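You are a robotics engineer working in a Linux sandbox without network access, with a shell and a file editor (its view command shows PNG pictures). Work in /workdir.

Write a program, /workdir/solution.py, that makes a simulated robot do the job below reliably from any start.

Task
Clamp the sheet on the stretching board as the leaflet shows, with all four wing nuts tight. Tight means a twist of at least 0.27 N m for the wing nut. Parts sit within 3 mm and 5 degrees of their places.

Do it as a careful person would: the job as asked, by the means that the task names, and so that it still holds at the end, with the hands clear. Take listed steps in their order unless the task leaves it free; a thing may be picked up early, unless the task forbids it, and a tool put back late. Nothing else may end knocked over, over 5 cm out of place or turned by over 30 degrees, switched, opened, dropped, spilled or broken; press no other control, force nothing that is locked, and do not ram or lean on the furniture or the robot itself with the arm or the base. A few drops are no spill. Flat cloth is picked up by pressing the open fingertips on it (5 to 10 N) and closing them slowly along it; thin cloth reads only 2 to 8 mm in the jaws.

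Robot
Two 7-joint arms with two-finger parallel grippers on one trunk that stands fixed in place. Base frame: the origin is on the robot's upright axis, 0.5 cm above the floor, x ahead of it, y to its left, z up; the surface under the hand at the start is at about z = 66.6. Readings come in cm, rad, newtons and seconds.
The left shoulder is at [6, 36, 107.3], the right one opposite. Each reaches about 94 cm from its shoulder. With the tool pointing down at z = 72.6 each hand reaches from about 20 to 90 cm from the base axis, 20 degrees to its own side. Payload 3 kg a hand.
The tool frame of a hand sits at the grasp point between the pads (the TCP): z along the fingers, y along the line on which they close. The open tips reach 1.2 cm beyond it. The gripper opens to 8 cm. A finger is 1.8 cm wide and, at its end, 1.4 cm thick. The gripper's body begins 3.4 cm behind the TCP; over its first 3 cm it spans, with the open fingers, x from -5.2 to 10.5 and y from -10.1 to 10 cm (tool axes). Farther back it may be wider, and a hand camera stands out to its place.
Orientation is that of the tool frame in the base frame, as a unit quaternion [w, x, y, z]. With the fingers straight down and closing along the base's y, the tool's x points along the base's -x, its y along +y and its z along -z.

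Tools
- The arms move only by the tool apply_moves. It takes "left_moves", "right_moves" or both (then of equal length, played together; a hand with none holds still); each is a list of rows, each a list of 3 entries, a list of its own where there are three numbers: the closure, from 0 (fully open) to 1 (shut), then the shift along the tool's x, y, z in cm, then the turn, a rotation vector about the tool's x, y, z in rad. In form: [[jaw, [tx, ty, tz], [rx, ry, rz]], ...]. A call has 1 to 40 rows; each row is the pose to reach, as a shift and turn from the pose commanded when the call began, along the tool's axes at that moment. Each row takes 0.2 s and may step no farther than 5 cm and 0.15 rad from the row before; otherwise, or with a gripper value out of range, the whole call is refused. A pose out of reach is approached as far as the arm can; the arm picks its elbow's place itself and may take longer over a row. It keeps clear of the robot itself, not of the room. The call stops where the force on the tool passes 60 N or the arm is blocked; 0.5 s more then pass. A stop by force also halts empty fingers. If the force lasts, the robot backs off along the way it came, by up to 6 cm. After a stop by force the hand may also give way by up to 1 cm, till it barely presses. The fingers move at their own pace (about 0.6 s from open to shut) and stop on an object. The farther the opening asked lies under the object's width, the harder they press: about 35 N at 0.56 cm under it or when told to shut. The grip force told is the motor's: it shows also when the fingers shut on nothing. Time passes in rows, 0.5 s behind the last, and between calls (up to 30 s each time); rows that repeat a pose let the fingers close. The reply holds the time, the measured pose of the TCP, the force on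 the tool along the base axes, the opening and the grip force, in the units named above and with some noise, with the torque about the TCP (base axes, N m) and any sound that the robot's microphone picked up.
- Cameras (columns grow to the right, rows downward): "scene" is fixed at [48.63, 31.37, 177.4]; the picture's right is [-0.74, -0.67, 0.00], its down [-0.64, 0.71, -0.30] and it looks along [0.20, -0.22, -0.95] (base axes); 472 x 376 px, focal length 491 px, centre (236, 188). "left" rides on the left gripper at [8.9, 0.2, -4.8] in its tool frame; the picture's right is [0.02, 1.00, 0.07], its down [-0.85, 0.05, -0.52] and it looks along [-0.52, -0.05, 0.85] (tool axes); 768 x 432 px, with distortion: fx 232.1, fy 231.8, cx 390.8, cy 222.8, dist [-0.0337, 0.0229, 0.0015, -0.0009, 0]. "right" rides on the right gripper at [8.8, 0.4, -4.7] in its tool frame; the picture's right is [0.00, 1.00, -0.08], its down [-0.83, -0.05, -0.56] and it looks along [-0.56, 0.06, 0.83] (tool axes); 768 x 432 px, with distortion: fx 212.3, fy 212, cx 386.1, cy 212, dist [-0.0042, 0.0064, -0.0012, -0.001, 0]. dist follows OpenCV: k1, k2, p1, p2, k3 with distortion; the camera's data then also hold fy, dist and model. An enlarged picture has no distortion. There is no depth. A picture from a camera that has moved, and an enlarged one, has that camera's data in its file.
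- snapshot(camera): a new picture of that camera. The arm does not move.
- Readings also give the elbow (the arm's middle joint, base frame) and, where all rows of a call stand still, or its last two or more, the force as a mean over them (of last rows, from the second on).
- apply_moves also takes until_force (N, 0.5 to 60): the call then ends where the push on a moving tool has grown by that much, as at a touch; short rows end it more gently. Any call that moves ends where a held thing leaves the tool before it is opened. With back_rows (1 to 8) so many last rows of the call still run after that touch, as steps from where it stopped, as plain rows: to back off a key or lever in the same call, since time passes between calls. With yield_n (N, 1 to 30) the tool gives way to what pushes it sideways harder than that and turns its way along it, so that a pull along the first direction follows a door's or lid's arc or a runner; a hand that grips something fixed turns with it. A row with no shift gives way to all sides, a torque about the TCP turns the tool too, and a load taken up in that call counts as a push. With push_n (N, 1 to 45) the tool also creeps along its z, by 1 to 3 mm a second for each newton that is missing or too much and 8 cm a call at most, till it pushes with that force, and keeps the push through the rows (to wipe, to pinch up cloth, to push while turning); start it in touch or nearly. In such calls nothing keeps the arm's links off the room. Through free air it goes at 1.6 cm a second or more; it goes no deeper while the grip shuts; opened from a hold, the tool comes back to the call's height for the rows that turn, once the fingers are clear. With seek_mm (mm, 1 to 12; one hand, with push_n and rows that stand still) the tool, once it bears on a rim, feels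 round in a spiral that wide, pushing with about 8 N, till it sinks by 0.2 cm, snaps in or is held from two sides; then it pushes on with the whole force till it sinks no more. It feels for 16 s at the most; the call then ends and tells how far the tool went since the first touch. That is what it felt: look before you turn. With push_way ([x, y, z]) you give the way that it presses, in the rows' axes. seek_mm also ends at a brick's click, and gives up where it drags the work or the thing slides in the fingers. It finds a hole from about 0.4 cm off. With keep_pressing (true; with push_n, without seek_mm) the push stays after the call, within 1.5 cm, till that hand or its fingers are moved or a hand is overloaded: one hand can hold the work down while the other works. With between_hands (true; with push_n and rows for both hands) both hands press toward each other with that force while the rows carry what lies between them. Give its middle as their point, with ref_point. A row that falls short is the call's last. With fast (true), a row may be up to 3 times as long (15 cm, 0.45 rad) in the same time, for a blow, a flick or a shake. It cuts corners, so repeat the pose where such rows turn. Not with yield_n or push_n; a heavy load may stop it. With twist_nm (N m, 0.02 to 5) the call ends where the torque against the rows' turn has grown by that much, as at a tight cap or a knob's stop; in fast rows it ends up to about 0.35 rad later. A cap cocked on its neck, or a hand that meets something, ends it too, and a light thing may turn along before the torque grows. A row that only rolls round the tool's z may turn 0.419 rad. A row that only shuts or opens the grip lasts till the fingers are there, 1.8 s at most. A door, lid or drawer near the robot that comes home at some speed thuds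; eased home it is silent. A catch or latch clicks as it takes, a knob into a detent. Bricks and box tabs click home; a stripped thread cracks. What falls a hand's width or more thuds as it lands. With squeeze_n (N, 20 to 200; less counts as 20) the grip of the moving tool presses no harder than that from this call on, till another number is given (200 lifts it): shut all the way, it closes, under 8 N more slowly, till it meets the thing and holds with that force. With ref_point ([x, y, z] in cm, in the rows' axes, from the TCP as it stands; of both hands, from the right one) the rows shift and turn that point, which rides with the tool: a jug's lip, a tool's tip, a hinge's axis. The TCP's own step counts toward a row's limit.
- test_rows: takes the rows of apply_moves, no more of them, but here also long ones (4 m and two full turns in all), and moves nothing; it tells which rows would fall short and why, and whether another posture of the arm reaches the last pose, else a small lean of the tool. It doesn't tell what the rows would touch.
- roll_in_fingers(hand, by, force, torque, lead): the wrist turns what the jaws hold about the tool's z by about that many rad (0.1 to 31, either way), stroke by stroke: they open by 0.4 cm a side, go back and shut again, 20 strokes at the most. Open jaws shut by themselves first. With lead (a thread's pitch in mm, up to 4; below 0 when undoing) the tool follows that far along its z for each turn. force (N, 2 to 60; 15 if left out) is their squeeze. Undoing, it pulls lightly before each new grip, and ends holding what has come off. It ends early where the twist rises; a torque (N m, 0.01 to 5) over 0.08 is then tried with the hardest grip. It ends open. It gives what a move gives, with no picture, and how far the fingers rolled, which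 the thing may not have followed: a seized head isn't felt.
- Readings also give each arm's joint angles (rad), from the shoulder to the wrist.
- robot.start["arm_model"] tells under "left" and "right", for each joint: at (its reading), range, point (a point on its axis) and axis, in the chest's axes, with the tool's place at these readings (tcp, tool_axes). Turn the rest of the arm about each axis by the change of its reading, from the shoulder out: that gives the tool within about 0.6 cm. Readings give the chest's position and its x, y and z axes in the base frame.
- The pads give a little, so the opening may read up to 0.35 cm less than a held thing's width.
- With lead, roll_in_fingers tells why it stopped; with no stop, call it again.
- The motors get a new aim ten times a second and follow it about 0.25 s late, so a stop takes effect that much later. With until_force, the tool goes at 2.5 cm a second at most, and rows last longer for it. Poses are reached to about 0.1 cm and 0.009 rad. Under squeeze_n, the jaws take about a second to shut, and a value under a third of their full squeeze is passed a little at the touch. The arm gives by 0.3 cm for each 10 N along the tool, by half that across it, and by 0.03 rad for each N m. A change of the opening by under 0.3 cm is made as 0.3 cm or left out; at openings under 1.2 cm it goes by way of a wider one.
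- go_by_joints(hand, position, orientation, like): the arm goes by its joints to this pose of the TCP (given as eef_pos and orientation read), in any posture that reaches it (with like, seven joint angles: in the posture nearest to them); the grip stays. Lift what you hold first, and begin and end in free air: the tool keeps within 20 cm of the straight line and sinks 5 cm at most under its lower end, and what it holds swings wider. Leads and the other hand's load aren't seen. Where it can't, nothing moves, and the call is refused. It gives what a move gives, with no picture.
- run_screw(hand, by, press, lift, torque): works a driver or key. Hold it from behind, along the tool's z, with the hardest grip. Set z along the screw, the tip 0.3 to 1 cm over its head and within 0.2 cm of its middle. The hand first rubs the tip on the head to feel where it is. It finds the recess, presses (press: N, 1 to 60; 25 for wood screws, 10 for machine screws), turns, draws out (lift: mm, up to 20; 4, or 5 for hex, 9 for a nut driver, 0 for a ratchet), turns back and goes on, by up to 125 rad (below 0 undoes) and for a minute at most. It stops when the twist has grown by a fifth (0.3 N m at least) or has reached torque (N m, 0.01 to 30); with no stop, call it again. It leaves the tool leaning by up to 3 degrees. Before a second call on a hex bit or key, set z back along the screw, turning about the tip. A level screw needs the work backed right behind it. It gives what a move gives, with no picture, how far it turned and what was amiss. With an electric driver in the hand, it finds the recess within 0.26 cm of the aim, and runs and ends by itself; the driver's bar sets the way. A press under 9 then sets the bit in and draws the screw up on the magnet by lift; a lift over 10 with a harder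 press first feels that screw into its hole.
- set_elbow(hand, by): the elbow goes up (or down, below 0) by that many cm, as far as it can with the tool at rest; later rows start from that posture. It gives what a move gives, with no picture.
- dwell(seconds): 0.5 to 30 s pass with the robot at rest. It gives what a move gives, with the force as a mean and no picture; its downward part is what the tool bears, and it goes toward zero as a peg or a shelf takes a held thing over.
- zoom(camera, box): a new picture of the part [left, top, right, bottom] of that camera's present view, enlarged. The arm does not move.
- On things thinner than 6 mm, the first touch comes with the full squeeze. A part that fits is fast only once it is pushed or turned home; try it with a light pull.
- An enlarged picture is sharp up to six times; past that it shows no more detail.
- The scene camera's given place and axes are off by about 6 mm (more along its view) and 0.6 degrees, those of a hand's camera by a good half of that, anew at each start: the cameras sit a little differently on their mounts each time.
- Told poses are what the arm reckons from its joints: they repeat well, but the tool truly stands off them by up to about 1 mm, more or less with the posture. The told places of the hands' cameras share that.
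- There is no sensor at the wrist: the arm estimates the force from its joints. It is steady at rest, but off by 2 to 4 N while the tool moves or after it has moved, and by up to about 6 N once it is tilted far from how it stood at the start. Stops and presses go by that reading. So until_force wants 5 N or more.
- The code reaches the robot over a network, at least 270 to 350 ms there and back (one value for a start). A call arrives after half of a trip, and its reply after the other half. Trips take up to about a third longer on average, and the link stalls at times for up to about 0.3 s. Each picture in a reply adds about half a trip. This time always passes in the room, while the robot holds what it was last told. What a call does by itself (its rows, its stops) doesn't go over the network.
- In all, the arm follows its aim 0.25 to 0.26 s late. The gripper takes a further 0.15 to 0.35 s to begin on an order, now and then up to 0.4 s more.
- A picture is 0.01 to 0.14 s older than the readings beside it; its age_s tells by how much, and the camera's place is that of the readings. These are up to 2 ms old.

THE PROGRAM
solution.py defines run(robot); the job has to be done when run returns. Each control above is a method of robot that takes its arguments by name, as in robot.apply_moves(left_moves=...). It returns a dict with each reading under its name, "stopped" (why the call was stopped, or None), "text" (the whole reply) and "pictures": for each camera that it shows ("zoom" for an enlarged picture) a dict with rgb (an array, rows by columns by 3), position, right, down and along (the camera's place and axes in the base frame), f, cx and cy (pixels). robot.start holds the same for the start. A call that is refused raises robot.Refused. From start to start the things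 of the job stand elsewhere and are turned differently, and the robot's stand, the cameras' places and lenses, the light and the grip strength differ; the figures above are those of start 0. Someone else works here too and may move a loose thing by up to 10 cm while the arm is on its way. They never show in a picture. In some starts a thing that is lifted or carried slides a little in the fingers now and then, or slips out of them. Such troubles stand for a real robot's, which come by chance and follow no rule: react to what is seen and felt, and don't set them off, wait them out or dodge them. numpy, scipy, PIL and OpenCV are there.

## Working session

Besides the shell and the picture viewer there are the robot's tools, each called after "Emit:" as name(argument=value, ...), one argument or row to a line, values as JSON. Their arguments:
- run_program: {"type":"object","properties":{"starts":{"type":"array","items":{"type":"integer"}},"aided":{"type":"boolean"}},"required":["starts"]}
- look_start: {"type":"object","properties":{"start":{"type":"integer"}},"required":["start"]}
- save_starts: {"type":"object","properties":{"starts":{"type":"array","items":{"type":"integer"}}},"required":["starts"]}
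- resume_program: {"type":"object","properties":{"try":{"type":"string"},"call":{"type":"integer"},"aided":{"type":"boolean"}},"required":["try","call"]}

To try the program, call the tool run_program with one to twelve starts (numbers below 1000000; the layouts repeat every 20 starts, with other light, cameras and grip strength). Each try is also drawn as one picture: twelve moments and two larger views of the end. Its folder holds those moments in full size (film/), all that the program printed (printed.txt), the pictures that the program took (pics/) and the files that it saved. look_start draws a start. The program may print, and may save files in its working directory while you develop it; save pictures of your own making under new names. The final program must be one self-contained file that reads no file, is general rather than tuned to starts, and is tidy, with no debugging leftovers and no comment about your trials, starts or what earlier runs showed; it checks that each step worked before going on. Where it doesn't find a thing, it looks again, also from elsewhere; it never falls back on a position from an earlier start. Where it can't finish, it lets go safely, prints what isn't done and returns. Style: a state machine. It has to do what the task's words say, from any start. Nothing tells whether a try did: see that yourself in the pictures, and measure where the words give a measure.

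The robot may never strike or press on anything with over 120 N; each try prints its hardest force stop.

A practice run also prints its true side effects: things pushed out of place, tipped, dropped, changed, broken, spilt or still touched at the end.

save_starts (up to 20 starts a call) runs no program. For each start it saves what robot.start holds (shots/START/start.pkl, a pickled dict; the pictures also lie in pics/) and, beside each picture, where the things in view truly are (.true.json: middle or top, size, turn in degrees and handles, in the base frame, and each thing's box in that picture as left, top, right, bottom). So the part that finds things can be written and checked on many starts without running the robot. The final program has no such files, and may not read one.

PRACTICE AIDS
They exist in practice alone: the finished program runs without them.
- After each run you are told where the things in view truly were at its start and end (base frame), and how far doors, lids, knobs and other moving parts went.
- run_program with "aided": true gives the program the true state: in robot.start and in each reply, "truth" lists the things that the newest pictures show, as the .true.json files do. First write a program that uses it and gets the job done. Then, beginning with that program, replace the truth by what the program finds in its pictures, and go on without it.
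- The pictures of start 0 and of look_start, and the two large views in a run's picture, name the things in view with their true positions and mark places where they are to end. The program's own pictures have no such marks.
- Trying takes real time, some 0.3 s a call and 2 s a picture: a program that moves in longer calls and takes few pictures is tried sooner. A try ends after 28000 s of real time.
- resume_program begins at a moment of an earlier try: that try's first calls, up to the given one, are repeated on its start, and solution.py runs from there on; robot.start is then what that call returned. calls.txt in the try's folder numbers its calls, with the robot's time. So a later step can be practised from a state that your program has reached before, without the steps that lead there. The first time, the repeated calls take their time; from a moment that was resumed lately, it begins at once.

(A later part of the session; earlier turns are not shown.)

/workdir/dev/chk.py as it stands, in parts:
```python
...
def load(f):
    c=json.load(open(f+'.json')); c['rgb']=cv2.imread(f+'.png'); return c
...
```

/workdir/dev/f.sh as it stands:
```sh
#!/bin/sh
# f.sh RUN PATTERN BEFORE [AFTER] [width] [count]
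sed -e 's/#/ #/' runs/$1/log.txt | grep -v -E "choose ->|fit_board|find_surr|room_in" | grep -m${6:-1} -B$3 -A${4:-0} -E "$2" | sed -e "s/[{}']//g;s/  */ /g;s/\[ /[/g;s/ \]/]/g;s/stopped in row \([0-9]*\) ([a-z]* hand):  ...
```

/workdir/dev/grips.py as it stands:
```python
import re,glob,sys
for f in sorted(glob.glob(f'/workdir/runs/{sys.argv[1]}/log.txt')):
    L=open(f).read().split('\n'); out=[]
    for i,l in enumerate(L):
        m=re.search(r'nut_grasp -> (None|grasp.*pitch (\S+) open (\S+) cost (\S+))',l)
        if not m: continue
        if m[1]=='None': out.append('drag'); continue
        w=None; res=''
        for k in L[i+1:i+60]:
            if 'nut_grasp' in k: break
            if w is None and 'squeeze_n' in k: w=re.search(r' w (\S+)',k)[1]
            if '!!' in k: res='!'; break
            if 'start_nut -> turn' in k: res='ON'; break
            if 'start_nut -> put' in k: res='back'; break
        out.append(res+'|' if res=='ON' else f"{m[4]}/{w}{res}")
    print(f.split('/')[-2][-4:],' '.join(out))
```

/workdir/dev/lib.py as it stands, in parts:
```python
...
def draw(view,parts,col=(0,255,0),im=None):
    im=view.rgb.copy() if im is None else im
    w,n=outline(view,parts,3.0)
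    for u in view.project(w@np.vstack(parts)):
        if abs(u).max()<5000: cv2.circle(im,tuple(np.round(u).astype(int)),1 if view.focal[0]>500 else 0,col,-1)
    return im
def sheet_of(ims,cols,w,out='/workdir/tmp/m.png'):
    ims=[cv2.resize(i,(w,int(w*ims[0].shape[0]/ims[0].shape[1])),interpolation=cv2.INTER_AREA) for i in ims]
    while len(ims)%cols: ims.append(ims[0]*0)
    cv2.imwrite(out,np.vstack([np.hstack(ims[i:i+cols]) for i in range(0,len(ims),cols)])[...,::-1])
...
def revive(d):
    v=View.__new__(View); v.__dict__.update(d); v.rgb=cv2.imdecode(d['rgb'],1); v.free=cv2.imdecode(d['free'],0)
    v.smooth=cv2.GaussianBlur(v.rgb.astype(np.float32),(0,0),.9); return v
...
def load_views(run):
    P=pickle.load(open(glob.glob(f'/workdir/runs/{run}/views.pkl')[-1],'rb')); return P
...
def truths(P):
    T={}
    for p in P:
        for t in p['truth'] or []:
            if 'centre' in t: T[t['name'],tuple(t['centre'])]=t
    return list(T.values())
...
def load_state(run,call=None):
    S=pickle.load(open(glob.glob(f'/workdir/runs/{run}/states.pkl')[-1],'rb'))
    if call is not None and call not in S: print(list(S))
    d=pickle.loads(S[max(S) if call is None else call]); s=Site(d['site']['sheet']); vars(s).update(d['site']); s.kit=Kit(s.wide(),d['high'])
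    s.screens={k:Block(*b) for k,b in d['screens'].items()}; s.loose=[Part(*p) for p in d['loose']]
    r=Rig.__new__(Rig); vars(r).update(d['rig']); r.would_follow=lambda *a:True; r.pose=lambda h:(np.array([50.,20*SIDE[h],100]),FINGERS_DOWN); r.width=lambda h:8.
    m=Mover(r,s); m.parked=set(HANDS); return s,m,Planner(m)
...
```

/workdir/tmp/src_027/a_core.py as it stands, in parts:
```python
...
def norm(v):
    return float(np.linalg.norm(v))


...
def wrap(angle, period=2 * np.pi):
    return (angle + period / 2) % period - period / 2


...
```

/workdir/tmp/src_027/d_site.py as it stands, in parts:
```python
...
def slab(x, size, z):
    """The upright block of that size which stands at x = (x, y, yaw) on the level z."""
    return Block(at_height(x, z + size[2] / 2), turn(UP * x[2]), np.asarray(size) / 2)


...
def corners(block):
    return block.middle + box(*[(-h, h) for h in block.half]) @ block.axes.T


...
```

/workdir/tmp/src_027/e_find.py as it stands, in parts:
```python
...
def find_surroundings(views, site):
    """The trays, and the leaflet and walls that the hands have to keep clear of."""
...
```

```bash
cd /workdir && sh dev/f.sh 027_start170 "t on its studs" 12 8 210 1 | grep -v "straighten\|fit_board"; echo; sh dev/f.sh 027_start165 "t on its studs" 14 8 210 1| grep -v "straighten\|fit_board"
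```

```text
 686.4 #337 touch seat_bar 0.03
 686.4 #338 see_held_bar -> long[56.79 10.41 77.14] x[0.97 -0.23 -0.] z[0. -0. 1.] TRUE [56.7, 10.4, 78.2] y-13.0 t2 HELD long[-7.09 0.01 2.02] x[-1. 0. 0.03] z[-0.03 0.03 -1.]
 691.5 #340 r uf 8 [49.81, 11.92, 77.98] yaw -0.24 F [0.6, 0.1, 2.0] Mz 0.17 w 2.53 STOP13
 691.5 #340 touch lower_bar 0.40
 694.6 #342 r uf 8 [49.75, 11.8, 77.97] yaw -0.23 F [3.4, 0.6, 0.4] Mz -0.01 w 2.53 STOP5
 694.6 #342 touch lower_bar 0.39
 697.4 #344 r uf 10 [49.7, 11.74, 77.98] yaw -0.24 F [0.7, 0.5, 8.6] Mz -0.01 w 2.53 
 697.4 #344 touch lower_bar 0.40
 700.1 #346 r uf 16 [49.78, 11.91, 78.0] yaw -0.23 F [-1.2, -1.9, 14.5] Mz 0.1 w 2.53 
 700.1 #346 touch lower_bar 0.42
 706.6 #350 seat_bar -> check_bar 
 713.0 #354 bar_on_studs -> long[56.72 9.92 76.85] x[-0.97 0.25 -0.07] z[-0.07 0.02 1.] 
 713.0 #354 !! check_bar the bar isnt on its studs
 713.0 #354 recover -> survey 
 750.8 #375 bar_on_studs -> long[56.66 9.94 76.87] x[-0.97 0.25 -0.08] z[-0.07 0.02 1.] 
 750.8 #375 survey -> choose 
 750.8 #375 loose [(long, [56.7, 9.9, 76.9]), (nut, [61.6, -11.6, 74.5]), (nut, [67.5, 38.5, 73.9]), (nut, [73.0, -19.7, 73.9]), (nut, [84.8, -47.9, 73.9]), (nut, [46.8, 53.1, 74.5])] table 73.93
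 750.8 #376 bar_grasp -> grasp left [51.11 11.36 77.88] yaw -0.25 pitch -0.08 open 3.8 cost -0.06 
 756.6 #378 measure_stud -> [44.77 13.2 78.49] off [0. 0. 0.] kz 1.118
 756.6 #378 measure_stud -> [68.78 7.58 78.49] off [0. 0. 0.] kz 1.118


 517.7 #238 see_held_bar -> long[68.86 7.86 85.04] x[-0.58 -0.81 -0.01] z[-0.03 0.01 1.] TRUE [68.9, 7.9, 86.0] y55.0 t5 HELD long[-9.55 -0.06 2.37] x[-1. -0.01 0.01] z[-0.01 -0.03 -1.]
 526.9 #243 l uf 8 [80.1, 14.78, 84.55] yaw -2.18 F [-0.1, 1.1, 0.5] Mz 0.2 w 2.7 
 526.9 #243 touch seat_bar 0.07
 526.9 #244 see_held_bar -> long[74.58 7. 82.18] x[-0.57 -0.82 -0.01] z[-0.01 -0.01 1.] TRUE [74.6, 7.0, 83.3] y55.0 t3 HELD long[-9.48 -0.04 2.52] x[-1. -0.01 0.02] z[-0.02 -0.03 -1.]
 532.4 #246 l uf 8 [80.06, 14.73, 83.44] yaw -2.18 F [-1.0, 1.2, 0.9] Mz 0.28 w 2.7 STOP14
 532.4 #246 touch lower_bar 0.41
 535.2 #248 l uf 8 [80.21, 14.69, 83.46] yaw -2.16 F [-6.0, 3.6, 7.5] Mz 0.43 w 2.7 
 535.2 #248 touch lower_bar 0.43
 537.9 #250 l uf 10 [80.18, 14.72, 83.44] yaw -2.19 F [-11.3, 6.5, 12.5] Mz 0.59 w 2.7 
 537.9 #250 touch lower_bar 0.41
 540.5 #252 l uf 16 [80.18, 14.71, 83.44] yaw -2.18 F [-10.6, 4.7, 15.9] Mz 0.29 w 2.7 
 540.5 #252 touch lower_bar 0.41
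 546.7 #256 seat_bar -> check_bar 
 555.4 #260 bar_on_studs -> long[75.82 6.21 80.88] x[-0.49 -0.87 -0.] z[0.03 -0.02 1.] 
 555.4 #260 !! check_bar the bar isnt on its studs
 555.4 #260 recover -> survey 
 573.4 #270 set_elbow None [0.272, -0.255, -0.621, 2.33, -0.176, 1.03, -0.244] [5.89, 41.0, 139.62]
 575.5 #272 set_elbow None [0.274, -0.255, -0.625, 2.33, -0.168, 1.026, -0.251] [5.91, 41.11, 139.6]
 577.6 #274 set_elbow None [0.274, -0.253, -0.62, 2.328, -0.175, 1.028, -0.243] [5.9, 41.0, 139.61]
 579.8 #276 set_elbow None [0.271, -0.258, -0.621, 2.334, -0.171, 1.026, -0.241] [5.79, 41.08, 139.6]
 600.6 #289 bar_on_studs -> long[75.84 6.2 80.89] x[-0.48 -0.88 -0.] z[0.04 -0.02 1.] 
 600.6 #289 survey -> choose 
```

```bash
cd /workdir && sh dev/f.sh 027_start161 "came down" 6 1 200 1 | grep -v "straighten\|fit_board"; sh dev/f.sh 027_start172 "came down" 6 1 200 1| grep -v "straighten\|fit_board"; grep "loose \[" runs/027_start182/log.txt | cut -c1-330; python3 dev/grips.py '027_*' | tail -30
```

```text
 834.6 #362 measure_nut -> nut[31.91 51.33 69.86] x[0.32 -0.95 -0.] z[-0.95 -0.32 0.02] TRUE [31.1, 51.0, 69.8] y-71.0 t90
 834.6 #363 nut_grasp -> grasp left [31.26 50.48 70.33] yaw 1.90 pitch 0.00 open 3.1 cost 2.48 
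 843.0 #365 fit in take shift [0.01 -0.01 -0.01] turn [0. -0.01 -0.] sup [1.] TRUE [31.1, 51.0, 69.8] y-71.0 t90
 848.8 #367 l uf 7 [31.37, 50.49, 70.76] yaw 1.90 F [-0.3, -2.9, -0.1] Mz -0.14 w 3.21 STOP14
 850.6 #368 l uf 7 [31.38, 50.53, 70.72] yaw 1.90 F [-1.1, -3.5, 2.1] Mz 0.0 w 3.19 STOP4
 850.6 #368 touch take 0.64
 850.6 #368 !! plan_nut a finger came down on something
 854.1 #370 recover -> survey 

 500.9 #229 measure_nut -> nut[56.6 -31.75 84.93] x[0.03 0.96 0.28] z[1. -0.02 -0.03] TRUE [57.9, -31.7, 84.8] y89.0 t90
 500.9 #230 nut_grasp -> grasp right [57.97 -31.78 85.46] yaw 3.11 pitch -0.36 open 5.2 cost 0.81 
 510.9 #233 fit in take shift [0.19 0. -0.12] turn [0.01 -0.01 0.01] sup [0.99] TRUE [57.9, -31.7, 84.8] y89.0 t90
 515.6 #235 r uf 7 [58.0, -31.77, 86.25] yaw 3.11 F [-0.9, -1.1, 3.0] Mz -0.04 w 5.2 STOP12
 517.1 #236 r uf 7 [57.99, -31.75, 86.24] yaw 3.11 F [-0.9, -0.8, 2.7] Mz 0.03 w 5.2 STOP3
 517.1 #236 touch take 1.03
 517.1 #236 !! plan_nut a finger came down on something
 520.3 #238 recover -> survey 

 111.5 #52    loose [('long', [57.0, -9.1, 80.9]), ('short', [43.9, 43.6, 80.7]), ('long', [48.2, 40.3, 80.8]), ('short', [59.2, -17.2, 80.7]), ('nut', [39.6, 57.2, 80.1]), ('nut', [66.5, -32.2, 80.1]), ('nut', [53.7, 55.9, 80.7]), ('nut', [51.4, -35.9, 80.1])] table 80.06
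1360.0 #589    loose [('nut', [67.2, -34.0, 80.1])] table 80.08
1427.3 #619    loose [('nut', [72.4, -34.1, 80.1])] table 80.08
1495.5 #649    loose [('nut', [77.5, -34.2, 80.1])] table 80.08
1564.6 #679    loose [('nut', [82.3, -34.5, 80.1])] table 80.08
1632.3 #708    loose [('nut', [82.2, -30.0, 80.1])] table 80.08
1701.1 #737    loose [('nut', [82.4, -25.7, 80.1])] table 80.08
1769.1 #766    loose [('nut', [81.1, -21.4, 80.1])] table 80.08
1837.5 #795    loose [('nut', [79.9, -17.3, 80.1])] table 80.08
1908.1 #824    loose [] table 80.08
1946.8 #843    loose [('nut', [78.8, -12.9, 80.1]), ('nut', [43.8, 22.6, 80.1])] table 80.08
t161 0.66/3.32 ON| 2.48/None! 2.41/1.22 0.59/3.24 ON| 0.58/3.35 ON| 2.52/1.16 0.57/3.24 ON|
t163 0.80/3.16! 0.89/3.0! 2.39/0.92 1.21/3.12 0.52/3.04 ON| 2.43/1.6 0.56/3.04 ON| 0.50/3.16 ON| 0.46/3.16 ON|
t165 4.68/None 4.01/None 3.78/None 3.38/2.81 1.13/3.64 1.13/3.64 1.13/3.64 0.53/3.53 ON| 0.87/3.53 ON| drag 3.77/2.77 ON| 0.63/3.53 ON|
t168 drag ON| 2.61/2.96 0.59/3.56 ON| 0.87/3.72 ON| 1.23/3.72 0.87/3.56 ON|
t170 0.78/3.3 ON| 3.09/None 1.06/3.3 ON| 2.45/1.41 0.51/3.3 ON| 2.20/3.42 0.56/3.29 ON|
t172 0.81/None! 2.56/2.16 0.55/3.72 ON| 2.48/2.21 0.55/3.72 ON| 1.18/3.85 0.58/3.72 ON| 3.30/None 0.91/3.72 ON|
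t178 0.82/3.4 ON| drag 0.46/3.4 ON| 1.22/3.56 ON| 0.49/3.56 ON|
t180 1.19/3.19 0.57/3.07 ON| 2.23/3.04 0.56/3.07 ON| 0.55/3.19 ON| 1.27/3.19 0.73/3.07 ON|
t182 1.14/3.77 0.62/3.77 ON| 1.53/3.83 0.95/3.77 ON| 2.77/1.39 0.56/3.77 ON| 3.16/None drag drag drag drag drag drag drag drag 3.92/1.45 ON|
t184 1.08/3.66 ON| 0.65/3.66 ON| 2.55/3.23 0.54/3.5 ON| 0.88/3.7 ON|
t186 0.79/3.3 ON| 0.63/3.33 ON| drag drag drag 1.16/3.16! 1.90/3.21 0.50/3.22 ON| 2.49/1.72 0.57/3.22 ON|
t191 drag 1.88/3.59 0.88/3.63 ON| 1.41/3.63 0.95/3.59! 1.15/3.74 0.54/3.59 ON| 0.89/3.63 ON| 0.64/3.63 ON|
```

```bash
cd /workdir && cat src/g_plan.py
```

```text
# ------------------------------------------------------------------ choosing grips

Grasp = namedtuple("Grasp", "hand place axes opening cost")
PITCHES = (-0.38, 0.8)  # how far the hand can pitch either way with its fingertips on a surface
POOR_GRIP = 3.0  # a nut whose best grip costs more is first slid to a better place
SAFE_LEAN = 0.63  # a nut that is let go leaning less than this settles on its base


def end_for_end(bar):
    return Part(bar.kind, bar.place, bar.axes @ turn(UP * np.pi))


def tool_for(held, place, axes):
    """The tool's pose that puts the held part at this pose."""
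    tool = axes @ held.axes.T
    return place - tool @ held.place, tool


def is_upright(nut):
    return nut.axes[2, 2] > 0.97


def standing_pitch(held):
    """The tool's pitch at which a nut held across its wings has them upward."""
    return float(np.arctan2(held.axes[0, 2], -held.axes[2, 2]))


def lean_left(held):
    """How far that nut still leans when the hand has pitched as far as it can."""
    return abs(standing_pitch(held) - np.clip(standing_pitch(held), *PITCHES))


def resting_pitches(held):
    """The tool's pitches at which the held nut may be put down, each with its cost."""
    if abs(held.axes[1, 0]) < 0.85:
        return [(0.0, 0.0)]
    wish = standing_pitch(held)
    stands = [(3 * abs(pitch - wish), pitch) for pitch in np.clip(wish, *PITCHES) * np.array([1, 0.9, 0.8])
              if abs(pitch - wish) < SAFE_LEAN]
    return stands + [(3.0, np.clip(wish - np.sign(wish) * np.pi / 2, *PITCHES)), (5.0, 0.0)]


def grip_over(points, aim, axes, level):
    """The TCP that has the aim between the pads, the jaws centred on the points and the tips not under the level."""
    across = (points - aim) @ axes[:, 1]
    depth = max(0.45, TIP + (0.9 * abs(axes[2, 0]) + level - aim[2]) / -axes[2, 2])
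    return aim + axes[:, 1] * (across.max() + across.min()) / 2 - axes[:, 2] * depth, np.ptp(across)


def pressing_on(spot, axes):
    """The TCP at which the shut fingertips, flat or with their lower edge, rest on the spot."""
    return spot - axes @ [-0.9 * np.sign(round(axes[2, 0], 2)), 0, TIP]


def forearm_balls(hand, place, axes):
    wrist = place - WRIST * axes[:, 2]
    return balls(np.linspace(wrist, 0.6 * shoulder(hand) + 0.4 * wrist + 20 * UP, 10), 7.0)


class Planner:
    """Chooses how parts are taken and put down; grips like those that failed before cost more."""

    def __init__(self, mover):
        self.mover, self.site = mover, mover.site
        self.failed = []
        self.trays_drawn = set()

    def failures_near(self, point, within=2.5):
        return [grasp for grasp in self.failed if norm(flat(grasp.place - point)) < within]

    def give_up_on(self, part):
        self.failed.append(Grasp(None, part.place, np.eye(3), 0.0, 0.0))

    def _rank(self, grasps, part, level):
        """The reachable grasps whose fingers and body are clear, the best first."""
        ranked = []
        for opening in {grasp.opening for grasp in grasps}:
            group = [g for g in grasps if g.opening == opening and can_reach(g.hand, g.place, g.axes, 0.0)]
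            if not group:
                continue
            gaps = self.mover.clearance([g[1:3] for g in group], opening, closing=True, without=part, above=level + 0.1)
            for grasp, gap in zip(group, gaps):
                repeats = sum(norm(old.axes - grasp.axes) < 0.3 for old in self.failures_near(grasp.place))
                stretch = max(1.5 - reach_left(*grasp[:3]), 0.0)
                if gap > 0.08:
                    ranked.append(grasp._replace(cost=grasp.cost + max(0.5 - gap, 0.0) + 0.7 * repeats + 0.5 * stretch))
        return sorted(ranked, key=lambda grasp: grasp.cost)

    def _first_reached(self, options, alone=True):
        """The first of the (hand, place, axes, ...) options that the robot says it gets to."""
        for option in options[:4] + options[4::len(options) // 12 + 1]:
            if alone:
                self.mover.park(OTHER[option[0]])
            if self.mover.rig.would_follow(option[0], self.mover.way(*option[:3])):
                return option
        return None

    def _first_clear(self, options, opening, gap, alone=True, **which):
        """The pose of the cheapest (hand, place, axes, cost) option that keeps the gap and can be reached."""
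        gaps = self.mover.clearance([option[1:3] for option in options], opening, **which) if options else []
        best = self._first_reached(sorted((o for o, found in zip(options, gaps) if found > gap), key=lambda o: o[3]), alone)
        return best and best[1:3]

    def bar_grasp(self, bar, hand, from_ends, pitches=(0.0,)):
        """A grip across the bar, one of `from_ends` cm from the end that is under the camera."""
        kit, grasps = self.site.kit, []
        lying = bar if bar.axes[2, 2] < 0.998 else Part(bar.kind, bar.place, turn(UP * bearing(bar.axes[:, 0])))
        over_rim = kit.tray[2] - kit.tray_floor + 0.2
        for way, from_end, pitch, tips, slack in itertools.product(
                (lying, end_for_end(lying)), from_ends, pitches, (0.25, over_rim), (1.2, 0.6)):
            axes = way.axes @ tool_axes(0.0, pitch)
            height = tips + TIP * np.cos(pitch) + 0.9 * abs(np.sin(pitch))
            place = way.place + way.axes @ [from_end - kit.size[bar.kind][0] / 2, 0, height]
            askew = abs(wrap(bearing(way.axes[:, 0]) - bearing(place - shoulder(hand))))
            cost = 0.1 * abs(from_end - from_ends[0]) + abs(pitch) + tips + 0.2 * askew - 0.3 * slack
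            grasps.append(Grasp(hand, place, axes, kit.bar_width + slack, cost))
        return self._first_reached(self._rank(grasps, bar, bar.place[2] + 0.15))

    def seating(self, seat, hand):
        """The seat's studs, first the one to be under the camera, and where the bar may be held for that."""
        kit, options = self.site.kit, []
        for studs in (seat[1:], seat[:0:-1]):
            near, far = (self.site.stud(i) for i in studs)
            along, axes = unit(far - near), tool_axes(bearing(far - near))
            poses = {d: (near + along * (d - kit.bar_width / 2) - UP * 0.8, axes) for d in (8.0, 6.5, 5.0)}
            clear = self.mover.clearance(list(poses.values()), above=near[2] + 3) > 0.3
            from_ends = [d for (d, pose), free in zip(poses.items(), clear) if free and can_reach(hand, *pose)]
            if from_ends:
                options.append((abs(wrap(bearing(along) - bearing(near - shoulder(hand)) + 0.3 * SIDE[hand])), studs, from_ends))
        return min(options)[1:] if options else None

    def _nut_grips(self, nut, level):
        """(place, axes, opening, cost) of grips across the wing tips, and of pinches of the hub from any side."""
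        kit = self.site.kit
        points, upright = np.vstack(kit.shape(nut)), is_upright(nut)
        wings = bearing(nut.axes[:, 0])
        for side, pitch, skew in itertools.product((1, -1), (-0.36, -0.27, -0.18, 0.0, 0.3, 0.6, 0.75), (0.0, 0.15, -0.15)):
            axes = tool_axes(wings + side * np.pi / 2 + skew, pitch)
            aim = nut.place + nut.axes[:, 2] * kit.high * 1.22 + axes[:, 0] * np.clip(1.7 * pitch, -0.48, 0.35)
            place, width = grip_over(points, aim, axes, level)
            local = (points - place) @ axes
            depth = max(local[way * local[:, 1] > width / 2 - 0.1, 2].min() for way in (1, -1))
            lean = lean_left(relative(nut, place, axes))
            cost = (lean if lean < SAFE_LEAN else 1.35) + 2 * abs(skew) + (2.0 if upright else 0.9) * abs(pitch)
            if depth < TIP - 0.1 and abs(nut.axes[2, 0]) < 0.38:
                yield place, axes, width, cost + 2 * max(depth - 0.95, 0.0)
        hub = nut.place + nut.axes[:, 2] * kit.high * 0.5
        for skew, pitch, aside in itertools.product(np.arange(16) * np.pi / 8, (0.0, -0.3, 0.3, 0.6, 0.78), (0.0, 0.6, -0.6)):
            axes = tool_axes(wings + skew, pitch)
            place, width = grip_over(points, hub + axes[:, 0] * aside, axes, level)
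            may_wedge = abs(axes[:, 1] @ nut.axes[:, 2]) > 0.8 and aside == 0  # a finger between the wings
            if (hub - place) @ axes[:, 2] < TIP + 0.25:
                yield place, axes, width, 2.3 + 0.6 * abs(np.sin(2 * skew)) + abs(pitch) + 0.5 * abs(aside) + 1.5 * may_wedge

    def nut_grasp(self, nut, wanted_hand):
        """A grip from which the nut can be stood up or put on; failing that, one that gets it onto the sheet."""
        floor, lowest = self.site.level(self.site.kit.middle(nut)), np.vstack(self.site.kit.shape(nut))[:, 2].min()
        level, grasps = floor if abs(lowest - floor) < 0.35 else lowest, []
        wanted_hand = wanted_hand if is_upright(nut) else nearer_hand(nut.place)
        for (place, axes, width, cost), slack, hand in itertools.product(self._nut_grips(nut, level), (1.3, 0.6), HANDS):
            cost += 0.1 * abs(wrap(bearing(-axes[:, 0]) - bearing(place - shoulder(hand)))) - 0.2 * slack
            if hand == wanted_hand or abs(place[1] - self.site.middle[1]) < 15:
                grasps.append(Grasp(hand, place, axes, round(width + slack, 1), cost + 0.6 * (hand != wanted_hand)))
        return self._first_reached(self._rank(grasps, nut, level + 0.15))

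    def _press_on(self, hand, spot, gap, **which):
        """The tool's pose with the shut fingertips on the spot; None if there is none."""
        options = [(hand, pressing_on(spot, axes), axes, pitch + 0.1 * abs(wrap(yaw - bearing(spot - shoulder(hand)))))
                   for yaw in np.arange(24) * np.pi / 12 for pitch in (0.0, 0.3, 0.55, 0.8) for axes in [tool_axes(yaw, pitch)]]
        return self._first_clear([o for o in options if can_reach(*o[:3], 0.3)], 0.0, gap, **which)

    def nut_drag(self, nut):
        """Where to press on a nut that no grip suits, and the shift that brings it nearer and into the open."""
        kit, hand = self.site.kit, nearer_hand(nut.place)
        hub = nut.place + nut.axes[:, 2] * 0.5 * kit.high
        blocks = self.site.blocks(without=nut, above=hub[2] - 0.3)

        def worth(shift):
            gaps = clearance(blocks, balls([STILL], 0.0), [(kit.middle(nut) + s * shift, np.eye(3)) for s in (0.3, 0.6, 1)])
            return min(gaps.min(), 1.5) + 0.5 * min(gaps[-1], 3.5) + 0.2 * min(reach_left(hand, hub + shift), 3.0)
        shift = max((4.5 * heading(a) for a in np.arange(24) * np.pi / 12), key=worth)
        pose = self._press_on(hand, hub + 0.55 * kit.wide * UP - 0.08 * shift, -0.25, above=hub[2], without=nut)
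        return pose and (hand, *pose, shift)

    def tray_drag(self, nut):
        """The same for the tray in which a nut lies out of reach: it is pressed inside its near rim, and drawn only once."""
        hand = nearer_hand(nut.place)
        inward = unit(flat(shoulder(hand) - nut.place))
        for tray, nearer in itertools.product(self.site.floors()[1:], np.arange(16.0, 0.0, -0.5)):
            spot = tray.middle + tray.half[2] * UP + nearer * inward
            if hand not in self.trays_drawn and lies_over(tray, self.site.kit.middle(nut)) and lies_over(tray, spot):
                pose = self._press_on(hand, spot, 0.2, above=spot[2] + 0.2)
                if pose:
                    self.trays_drawn.add(hand)
                    return (hand, *pose, 3.8 * inward)
        return None

    def put_down(self, hand, held, next_hand):
        """The tool's pose that rests the held part on the board: a nut standing if it can be, else with its axis level."""
        site, options = self.site, []
        spots, level = box([0, -3, 3, -6, 6], [0, -2.7, 2.7], [0]) * site.kit.wide, site.sheet[2]
        if held.kind == "nut":
            turns = [(cost, tool_axes(yaw, pitch)) for cost, pitch in resting_pitches(held) for yaw in np.arange(24) * np.pi / 12]
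        else:
            turns = [(0.0, tool_for(held, STILL, turn(UP * (site.sheet[3] + half)))[1]) for half in (0, np.pi)]
            spots, level = spots[:3], level + site.kit.bar_height * (held.kind == "long")
        for (cost, axes), spot in itertools.product(turns, spots):
            part = absolute(held, STILL, axes)
            middle = site.middle + turn(UP * site.sheet[3]) @ spot
            place = at_height(middle - site.kit.middle(part), level - np.vstack(site.kit.shape(part))[:, 2].min())
            outward = bearing(place - shoulder(hand))
            if part.axes[2, 2] < 0.5:
                cost += 0.4 * abs(wrap(bearing(-part.axes[:, 2]) - outward - 0.4 * SIDE[hand]))
            cost += 0.1 * abs(wrap(bearing(-axes[:, 0]) - outward)) + 0.05 * norm(spot)
            cost += 0.5 * max(3.5 - reach_left(next_hand, middle + UP), 0.0)
            cost += sum(max(7.0 - norm(flat(other.place - middle)), 0.0) for other in site.loose)
            if can_reach(hand, place, axes):
                options.append((hand, place, axes, cost))
        best = self._first_clear(options, site.kit.span + 1.5, 0.1, above=level + 0.3)
        if best is None:
            raise Trouble("there is no room on the board to put a part down")
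        return best

    def _holds(self, hand, busy):
        """(hand, place, axes, cost) of presses on a bar, the cheaper the clearer of the other arm's work at `busy`."""
        site = self.site
        other = np.vstack([balls(busy + box([0], [0], [4, 8, 12, 16]), 12.0), forearm_balls(OTHER[hand], busy, FINGERS_DOWN)])
        for seat, share, swing, pitch in itertools.product(
                SEATS, (0.22, 0.36, 0.5, 0.64, 0.78), (0, 0.4, -0.4, 0.8, -0.8), (0.0, -0.15, -0.3)):
            a, b = (site.stud(i) for i in seat[1:])
            spot = at_height(a + share * (b - a), site.bar_top)
            axes = tool_axes(bearing(busy - spot) + swing, pitch)
            place = pressing_on(spot, axes)
            if norm(flat(busy - spot)) > 16 and can_reach(hand, place, axes):
                own = np.vstack([balls(place + BODY_BALLS[:, :3] @ axes.T, BODY_BALLS[:, 3]), forearm_balls(hand, place, axes)])
                gap = (np.linalg.norm(own[:, None, :3] - other[:, :3], axis=2) - own[:, 3:] - other[:, 3]).min()
                yield hand, place, axes, max(9.0 - gap, 0.0) - 2 * pitch - 0.1 * norm(busy - spot)

    def hold_spot(self, hand, busy):
        best = self._first_clear(list(self._holds(hand, busy)), 0.0, 0.6, alone=False, above=self.site.bar_top + 0.3)
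        if best is None:
            raise Trouble("the other hand finds no place to hold the board")
        return best

    def hand_for(self, stud):
        """The hand that turns that stud's nut: it has to reach it, and leave the other one room to hold the board."""
        top = self.site.stud(stud)
        able = [hand for hand in HANDS if can_reach(hand, top, tool_axes(bearing(top - shoulder(hand))), 0.5)]
        return min(able, key=lambda hand: min((hold[3] for hold in self._holds(OTHER[hand], top)), default=20.0),
                   default=nearer_hand(top))

    def stroke_start(self, hand, place):
        """The yaw from which the hand has most room for half a turn clockwise at this place."""
        easiest = bearing(place - shoulder(hand)) - 0.3 * SIDE[hand] + np.pi / 2

        def cost(yaw):
            poses = [(place, tool_axes(yaw - a)) for a in np.linspace(-0.2, np.pi + 0.2, 16)]
            cramped = max(1.5 - self.mover.clearance(poses, above=place[2] + 3).min(), 0.0)
            return 5 * (min(lean_and_yaw(hand, *pose)[2] for pose in poses) < 0) + cramped + 0.2 * abs(yaw - easiest)
        return min(easiest + np.arange(-1.2, 1.21, 0.15), key=cost)
```

```bash
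cd /workdir && grep "find_surr" runs/027_start182/log.txt | cut -c1-250 | head -4; grep -E "nut_grasp|measure_nut|nut_drag" runs/027_start182/log.txt | tail -34 | sed 's/  */ /g' | cut -c1-170 | head -16
```

```text
   0.0 #3    find_surroundings -> (([44.14 52.42  0.48], [ 58.96 -21.03   0.15]), {'leaflet': 'B[88.73 23.88 93.32]'}) 
 111.5 #52    find_surroundings -> (([44.68 45.46  0.41], [ 59.26 -21.65   0.18]), {'leaflet': 'B[88.63 23.78 93.85]', 'wall 1': 'B[ 35.91  83.56 130.06]'}) 
1360.0 #589    find_surroundings -> (([44.74 45.45  0.41], [ 58.37 -16.83   0.18]), {'leaflet': 'B[88.26 24.58 93.87]', 'wall 1': 'B[ 34.96  83.48 130.08]'}) 
1427.3 #619    find_surroundings -> (([44.76 45.39  0.41], [ 58.35 -16.82   0.18]), {'leaflet': 'B[88.22 24.55 93.87]', 'wall 1': 'B[ 34.57  82.99 130.08]'}) 
1301.5 #560 measure_nut -> nut[45.41 -3.38 83.69] x[ 0.51 0.86 -0. ] z[ 0.01 -0. 1. ] TRUE [45.5, -3.3, 84.7] y-121.0 t0
1309.7 #564 measure_nut -> nut[ 66.88 -32.89 80.99] x[-0.87 -0.49 0.01] z[-0.5 0.87 -0.01] TRUE [66.4, -32.0, 80.9] y-150.0 t90
1309.7 #565 nut_grasp -> grasp right [ 66.33 -33.02 81.43] yaw -1.45 pitch 0.00 open 5.1 cost 3.16 
1309.7 #566 nut_drag -> (right, [ 66.68 -32.04 82.85], yaw -0.00 pitch 0.00, [-1.16 -4.35 0. ]) 
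1375.4 #594 measure_nut -> nut[ 67.26 -33.93 80.16] x[-0.99 0.14 0.01] z[ 0.01 -0. 1. ] TRUE [67.3, -33.9, 81.1] y172.0 t0
1375.4 #594 nut_grasp -> None 
1375.4 #595 nut_drag -> (right, [ 66.91 -33.93 82.6 ], yaw -0.00 pitch 0.00, [4.5 0. 0. ]) 
1442.8 #624 measure_nut -> nut[ 72.49 -34.06 80.15] x[ 0.99 -0.14 -0.01] z[ 0.01 -0.01 1. ] TRUE [72.6, -34.0, 81.1] y172.0 t0
1442.8 #624 nut_grasp -> None 
1442.8 #625 nut_drag -> (right, [ 72.14 -34.07 82.6 ], yaw -0.00 pitch 0.00, [4.5 0. 0. ]) 
1511.4 #654 measure_nut -> nut[ 77.66 -34.18 80.15] x[ 0.99 -0.13 -0.01] z[ 0.01 -0. 1. ] TRUE [77.7, -34.2, 81.1] y173.0 t0
1511.4 #654 nut_grasp -> None 
1511.4 #655 nut_drag -> (right, [ 77.31 -34.18 82.59], yaw -0.00 pitch 0.00, [4.5 0. 0. ]) 
1580.7 #684 measure_nut -> nut[ 82.54 -34.34 80.18] x[ 0.99 -0.12 -0.01] z[ 0.01 -0. 1. ] TRUE [82.6, -34.3, 81.1] y173.0 t0
1580.7 #684 nut_grasp -> None 
1580.7 #685 nut_drag -> (right, [ 82.55 -34.71 82.62], yaw -0.00 pitch 0.00, [0. 4.5 0. ]) 
```

```bash
cd /workdir && cat > dev/trays.py <<'E'
exec(open('dev/lib.py').read())
import re
for d in sorted(glob.glob(f'runs/{sys.argv[1]}')):
    run=d[5:]
    try: P=load_views(run); S=pickle.load(open(d+'/states.pkl','rb')); c=min(S)
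    except Exception as e: continue
    site,m,pl=load_state(run,c)
    Q=[p for p in P if p['call']<=c and 'survey_views' in p['by']][-8:]
    V=[revive(p['view']) for p in Q]
    trays,scr=find_surroundings(V,site)
    T=[t for t in truths(Q) if 'tray' in t['name']]
    out=[]
    for x in trays:
        t=min(T,key=lambda t:norm(np.array(t['centre'][:2])-x[:2])); out.append('%.1f/%.0f'%(norm(np.array(t['centre'][:2])-x[:2]),np.degrees(wrap(x[2]-np.radians(t['yaw']),np.pi/2))))
    print(run,out,list(scr))
E
python3 dev/trays.py '02[67]_*'
```

```text
026_start161 ['0.4/0', '0.3/-0'] ['leaflet', 'wall 1']
026_start163 ['0.3/-0', '0.1/-0'] ['leaflet', 'wall 1']
026_start165 ['4.8/-0', '5.0/-4'] ['leaflet', 'wall 1']
026_start167 ['0.2/0', '0.3/0'] ['leaflet', 'wall 1']
026_start168 ['5.1/-2', '0.3/-0'] ['leaflet', 'wall 1']
026_start169 ['0.2/1', '0.1/-0'] ['leaflet', 'wall 1']
026_start170 ['0.4/0', '0.2/0'] ['leaflet', 'wall 1']
026_start173 ['4.6/1', '0.4/0'] ['leaflet', 'wall 1']
026_start174 ['0.5/0', '0.2/-1'] ['leaflet', 'wall 1']
026_start175 ['0.2/0', '0.3/0'] ['leaflet', 'wall 1']
026_start178 ['4.7/-1', '0.2/0'] ['leaflet', 'wall 1']
027_start161 ['0.4/0', '0.3/-0'] ['leaflet', 'wall 1']
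027_start163 ['0.4/-0', '0.1/-0'] ['leaflet', 'wall 1']
027_start165 ['4.9/-0', '4.8/-3'] ['leaflet', 'wall 1']
027_start168 ['4.9/-2', '0.3/-0'] ['leaflet', 'wall 1']
027_start170 ['0.3/0', '0.2/0'] ['leaflet', 'wall 1']
027_start172 ['6.6/4', '4.7/2'] ['leaflet', 'wall 1']
027_start178 ['4.7/-0', '0.3/0'] ['leaflet', 'wall 1']
027_start180 ['0.1/0', '0.1/-0'] ['leaflet', 'wall 1']
027_start182 ['0.3/-0', '4.9/0'] ['leaflet', 'wall 1']
027_start184 ['0.3/0', '0.2/-0'] ['leaflet', 'wall 1']
027_start186 ['0.2/-1', '0.2/-0'] ['leaflet', 'wall 1']
027_start191 ['0.5/-0', '4.5/-1'] ['leaflet', 'wall 1']
```

```bash
cd /workdir && cat > tmp/t12.py <<'E'
exec(open('dev/lib.py').read())
ims=[]
for run in ('027_start165','027_start172','027_start182'):
    d='runs/'+run; P=load_views(run); S=pickle.load(open(d+'/states.pkl','rb')); c=min(S)
    site,m,pl=load_state(run,c)
    Q=[p for p in P if p['call']<=c and 'survey_views' in p['by']][-8:]
    for p in (Q[0],Q[4]):
        v=revive(p['view']); im=v.rgb.copy()
        for x in site.trays: draw(v,[corners(slab(x,site.kit.tray,site.table))],(255,0,0),im)
        ims.append(im)
sheet_of(ims,2,700)
E
python3 tmp/t12.py
```

```text
(no output)
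```

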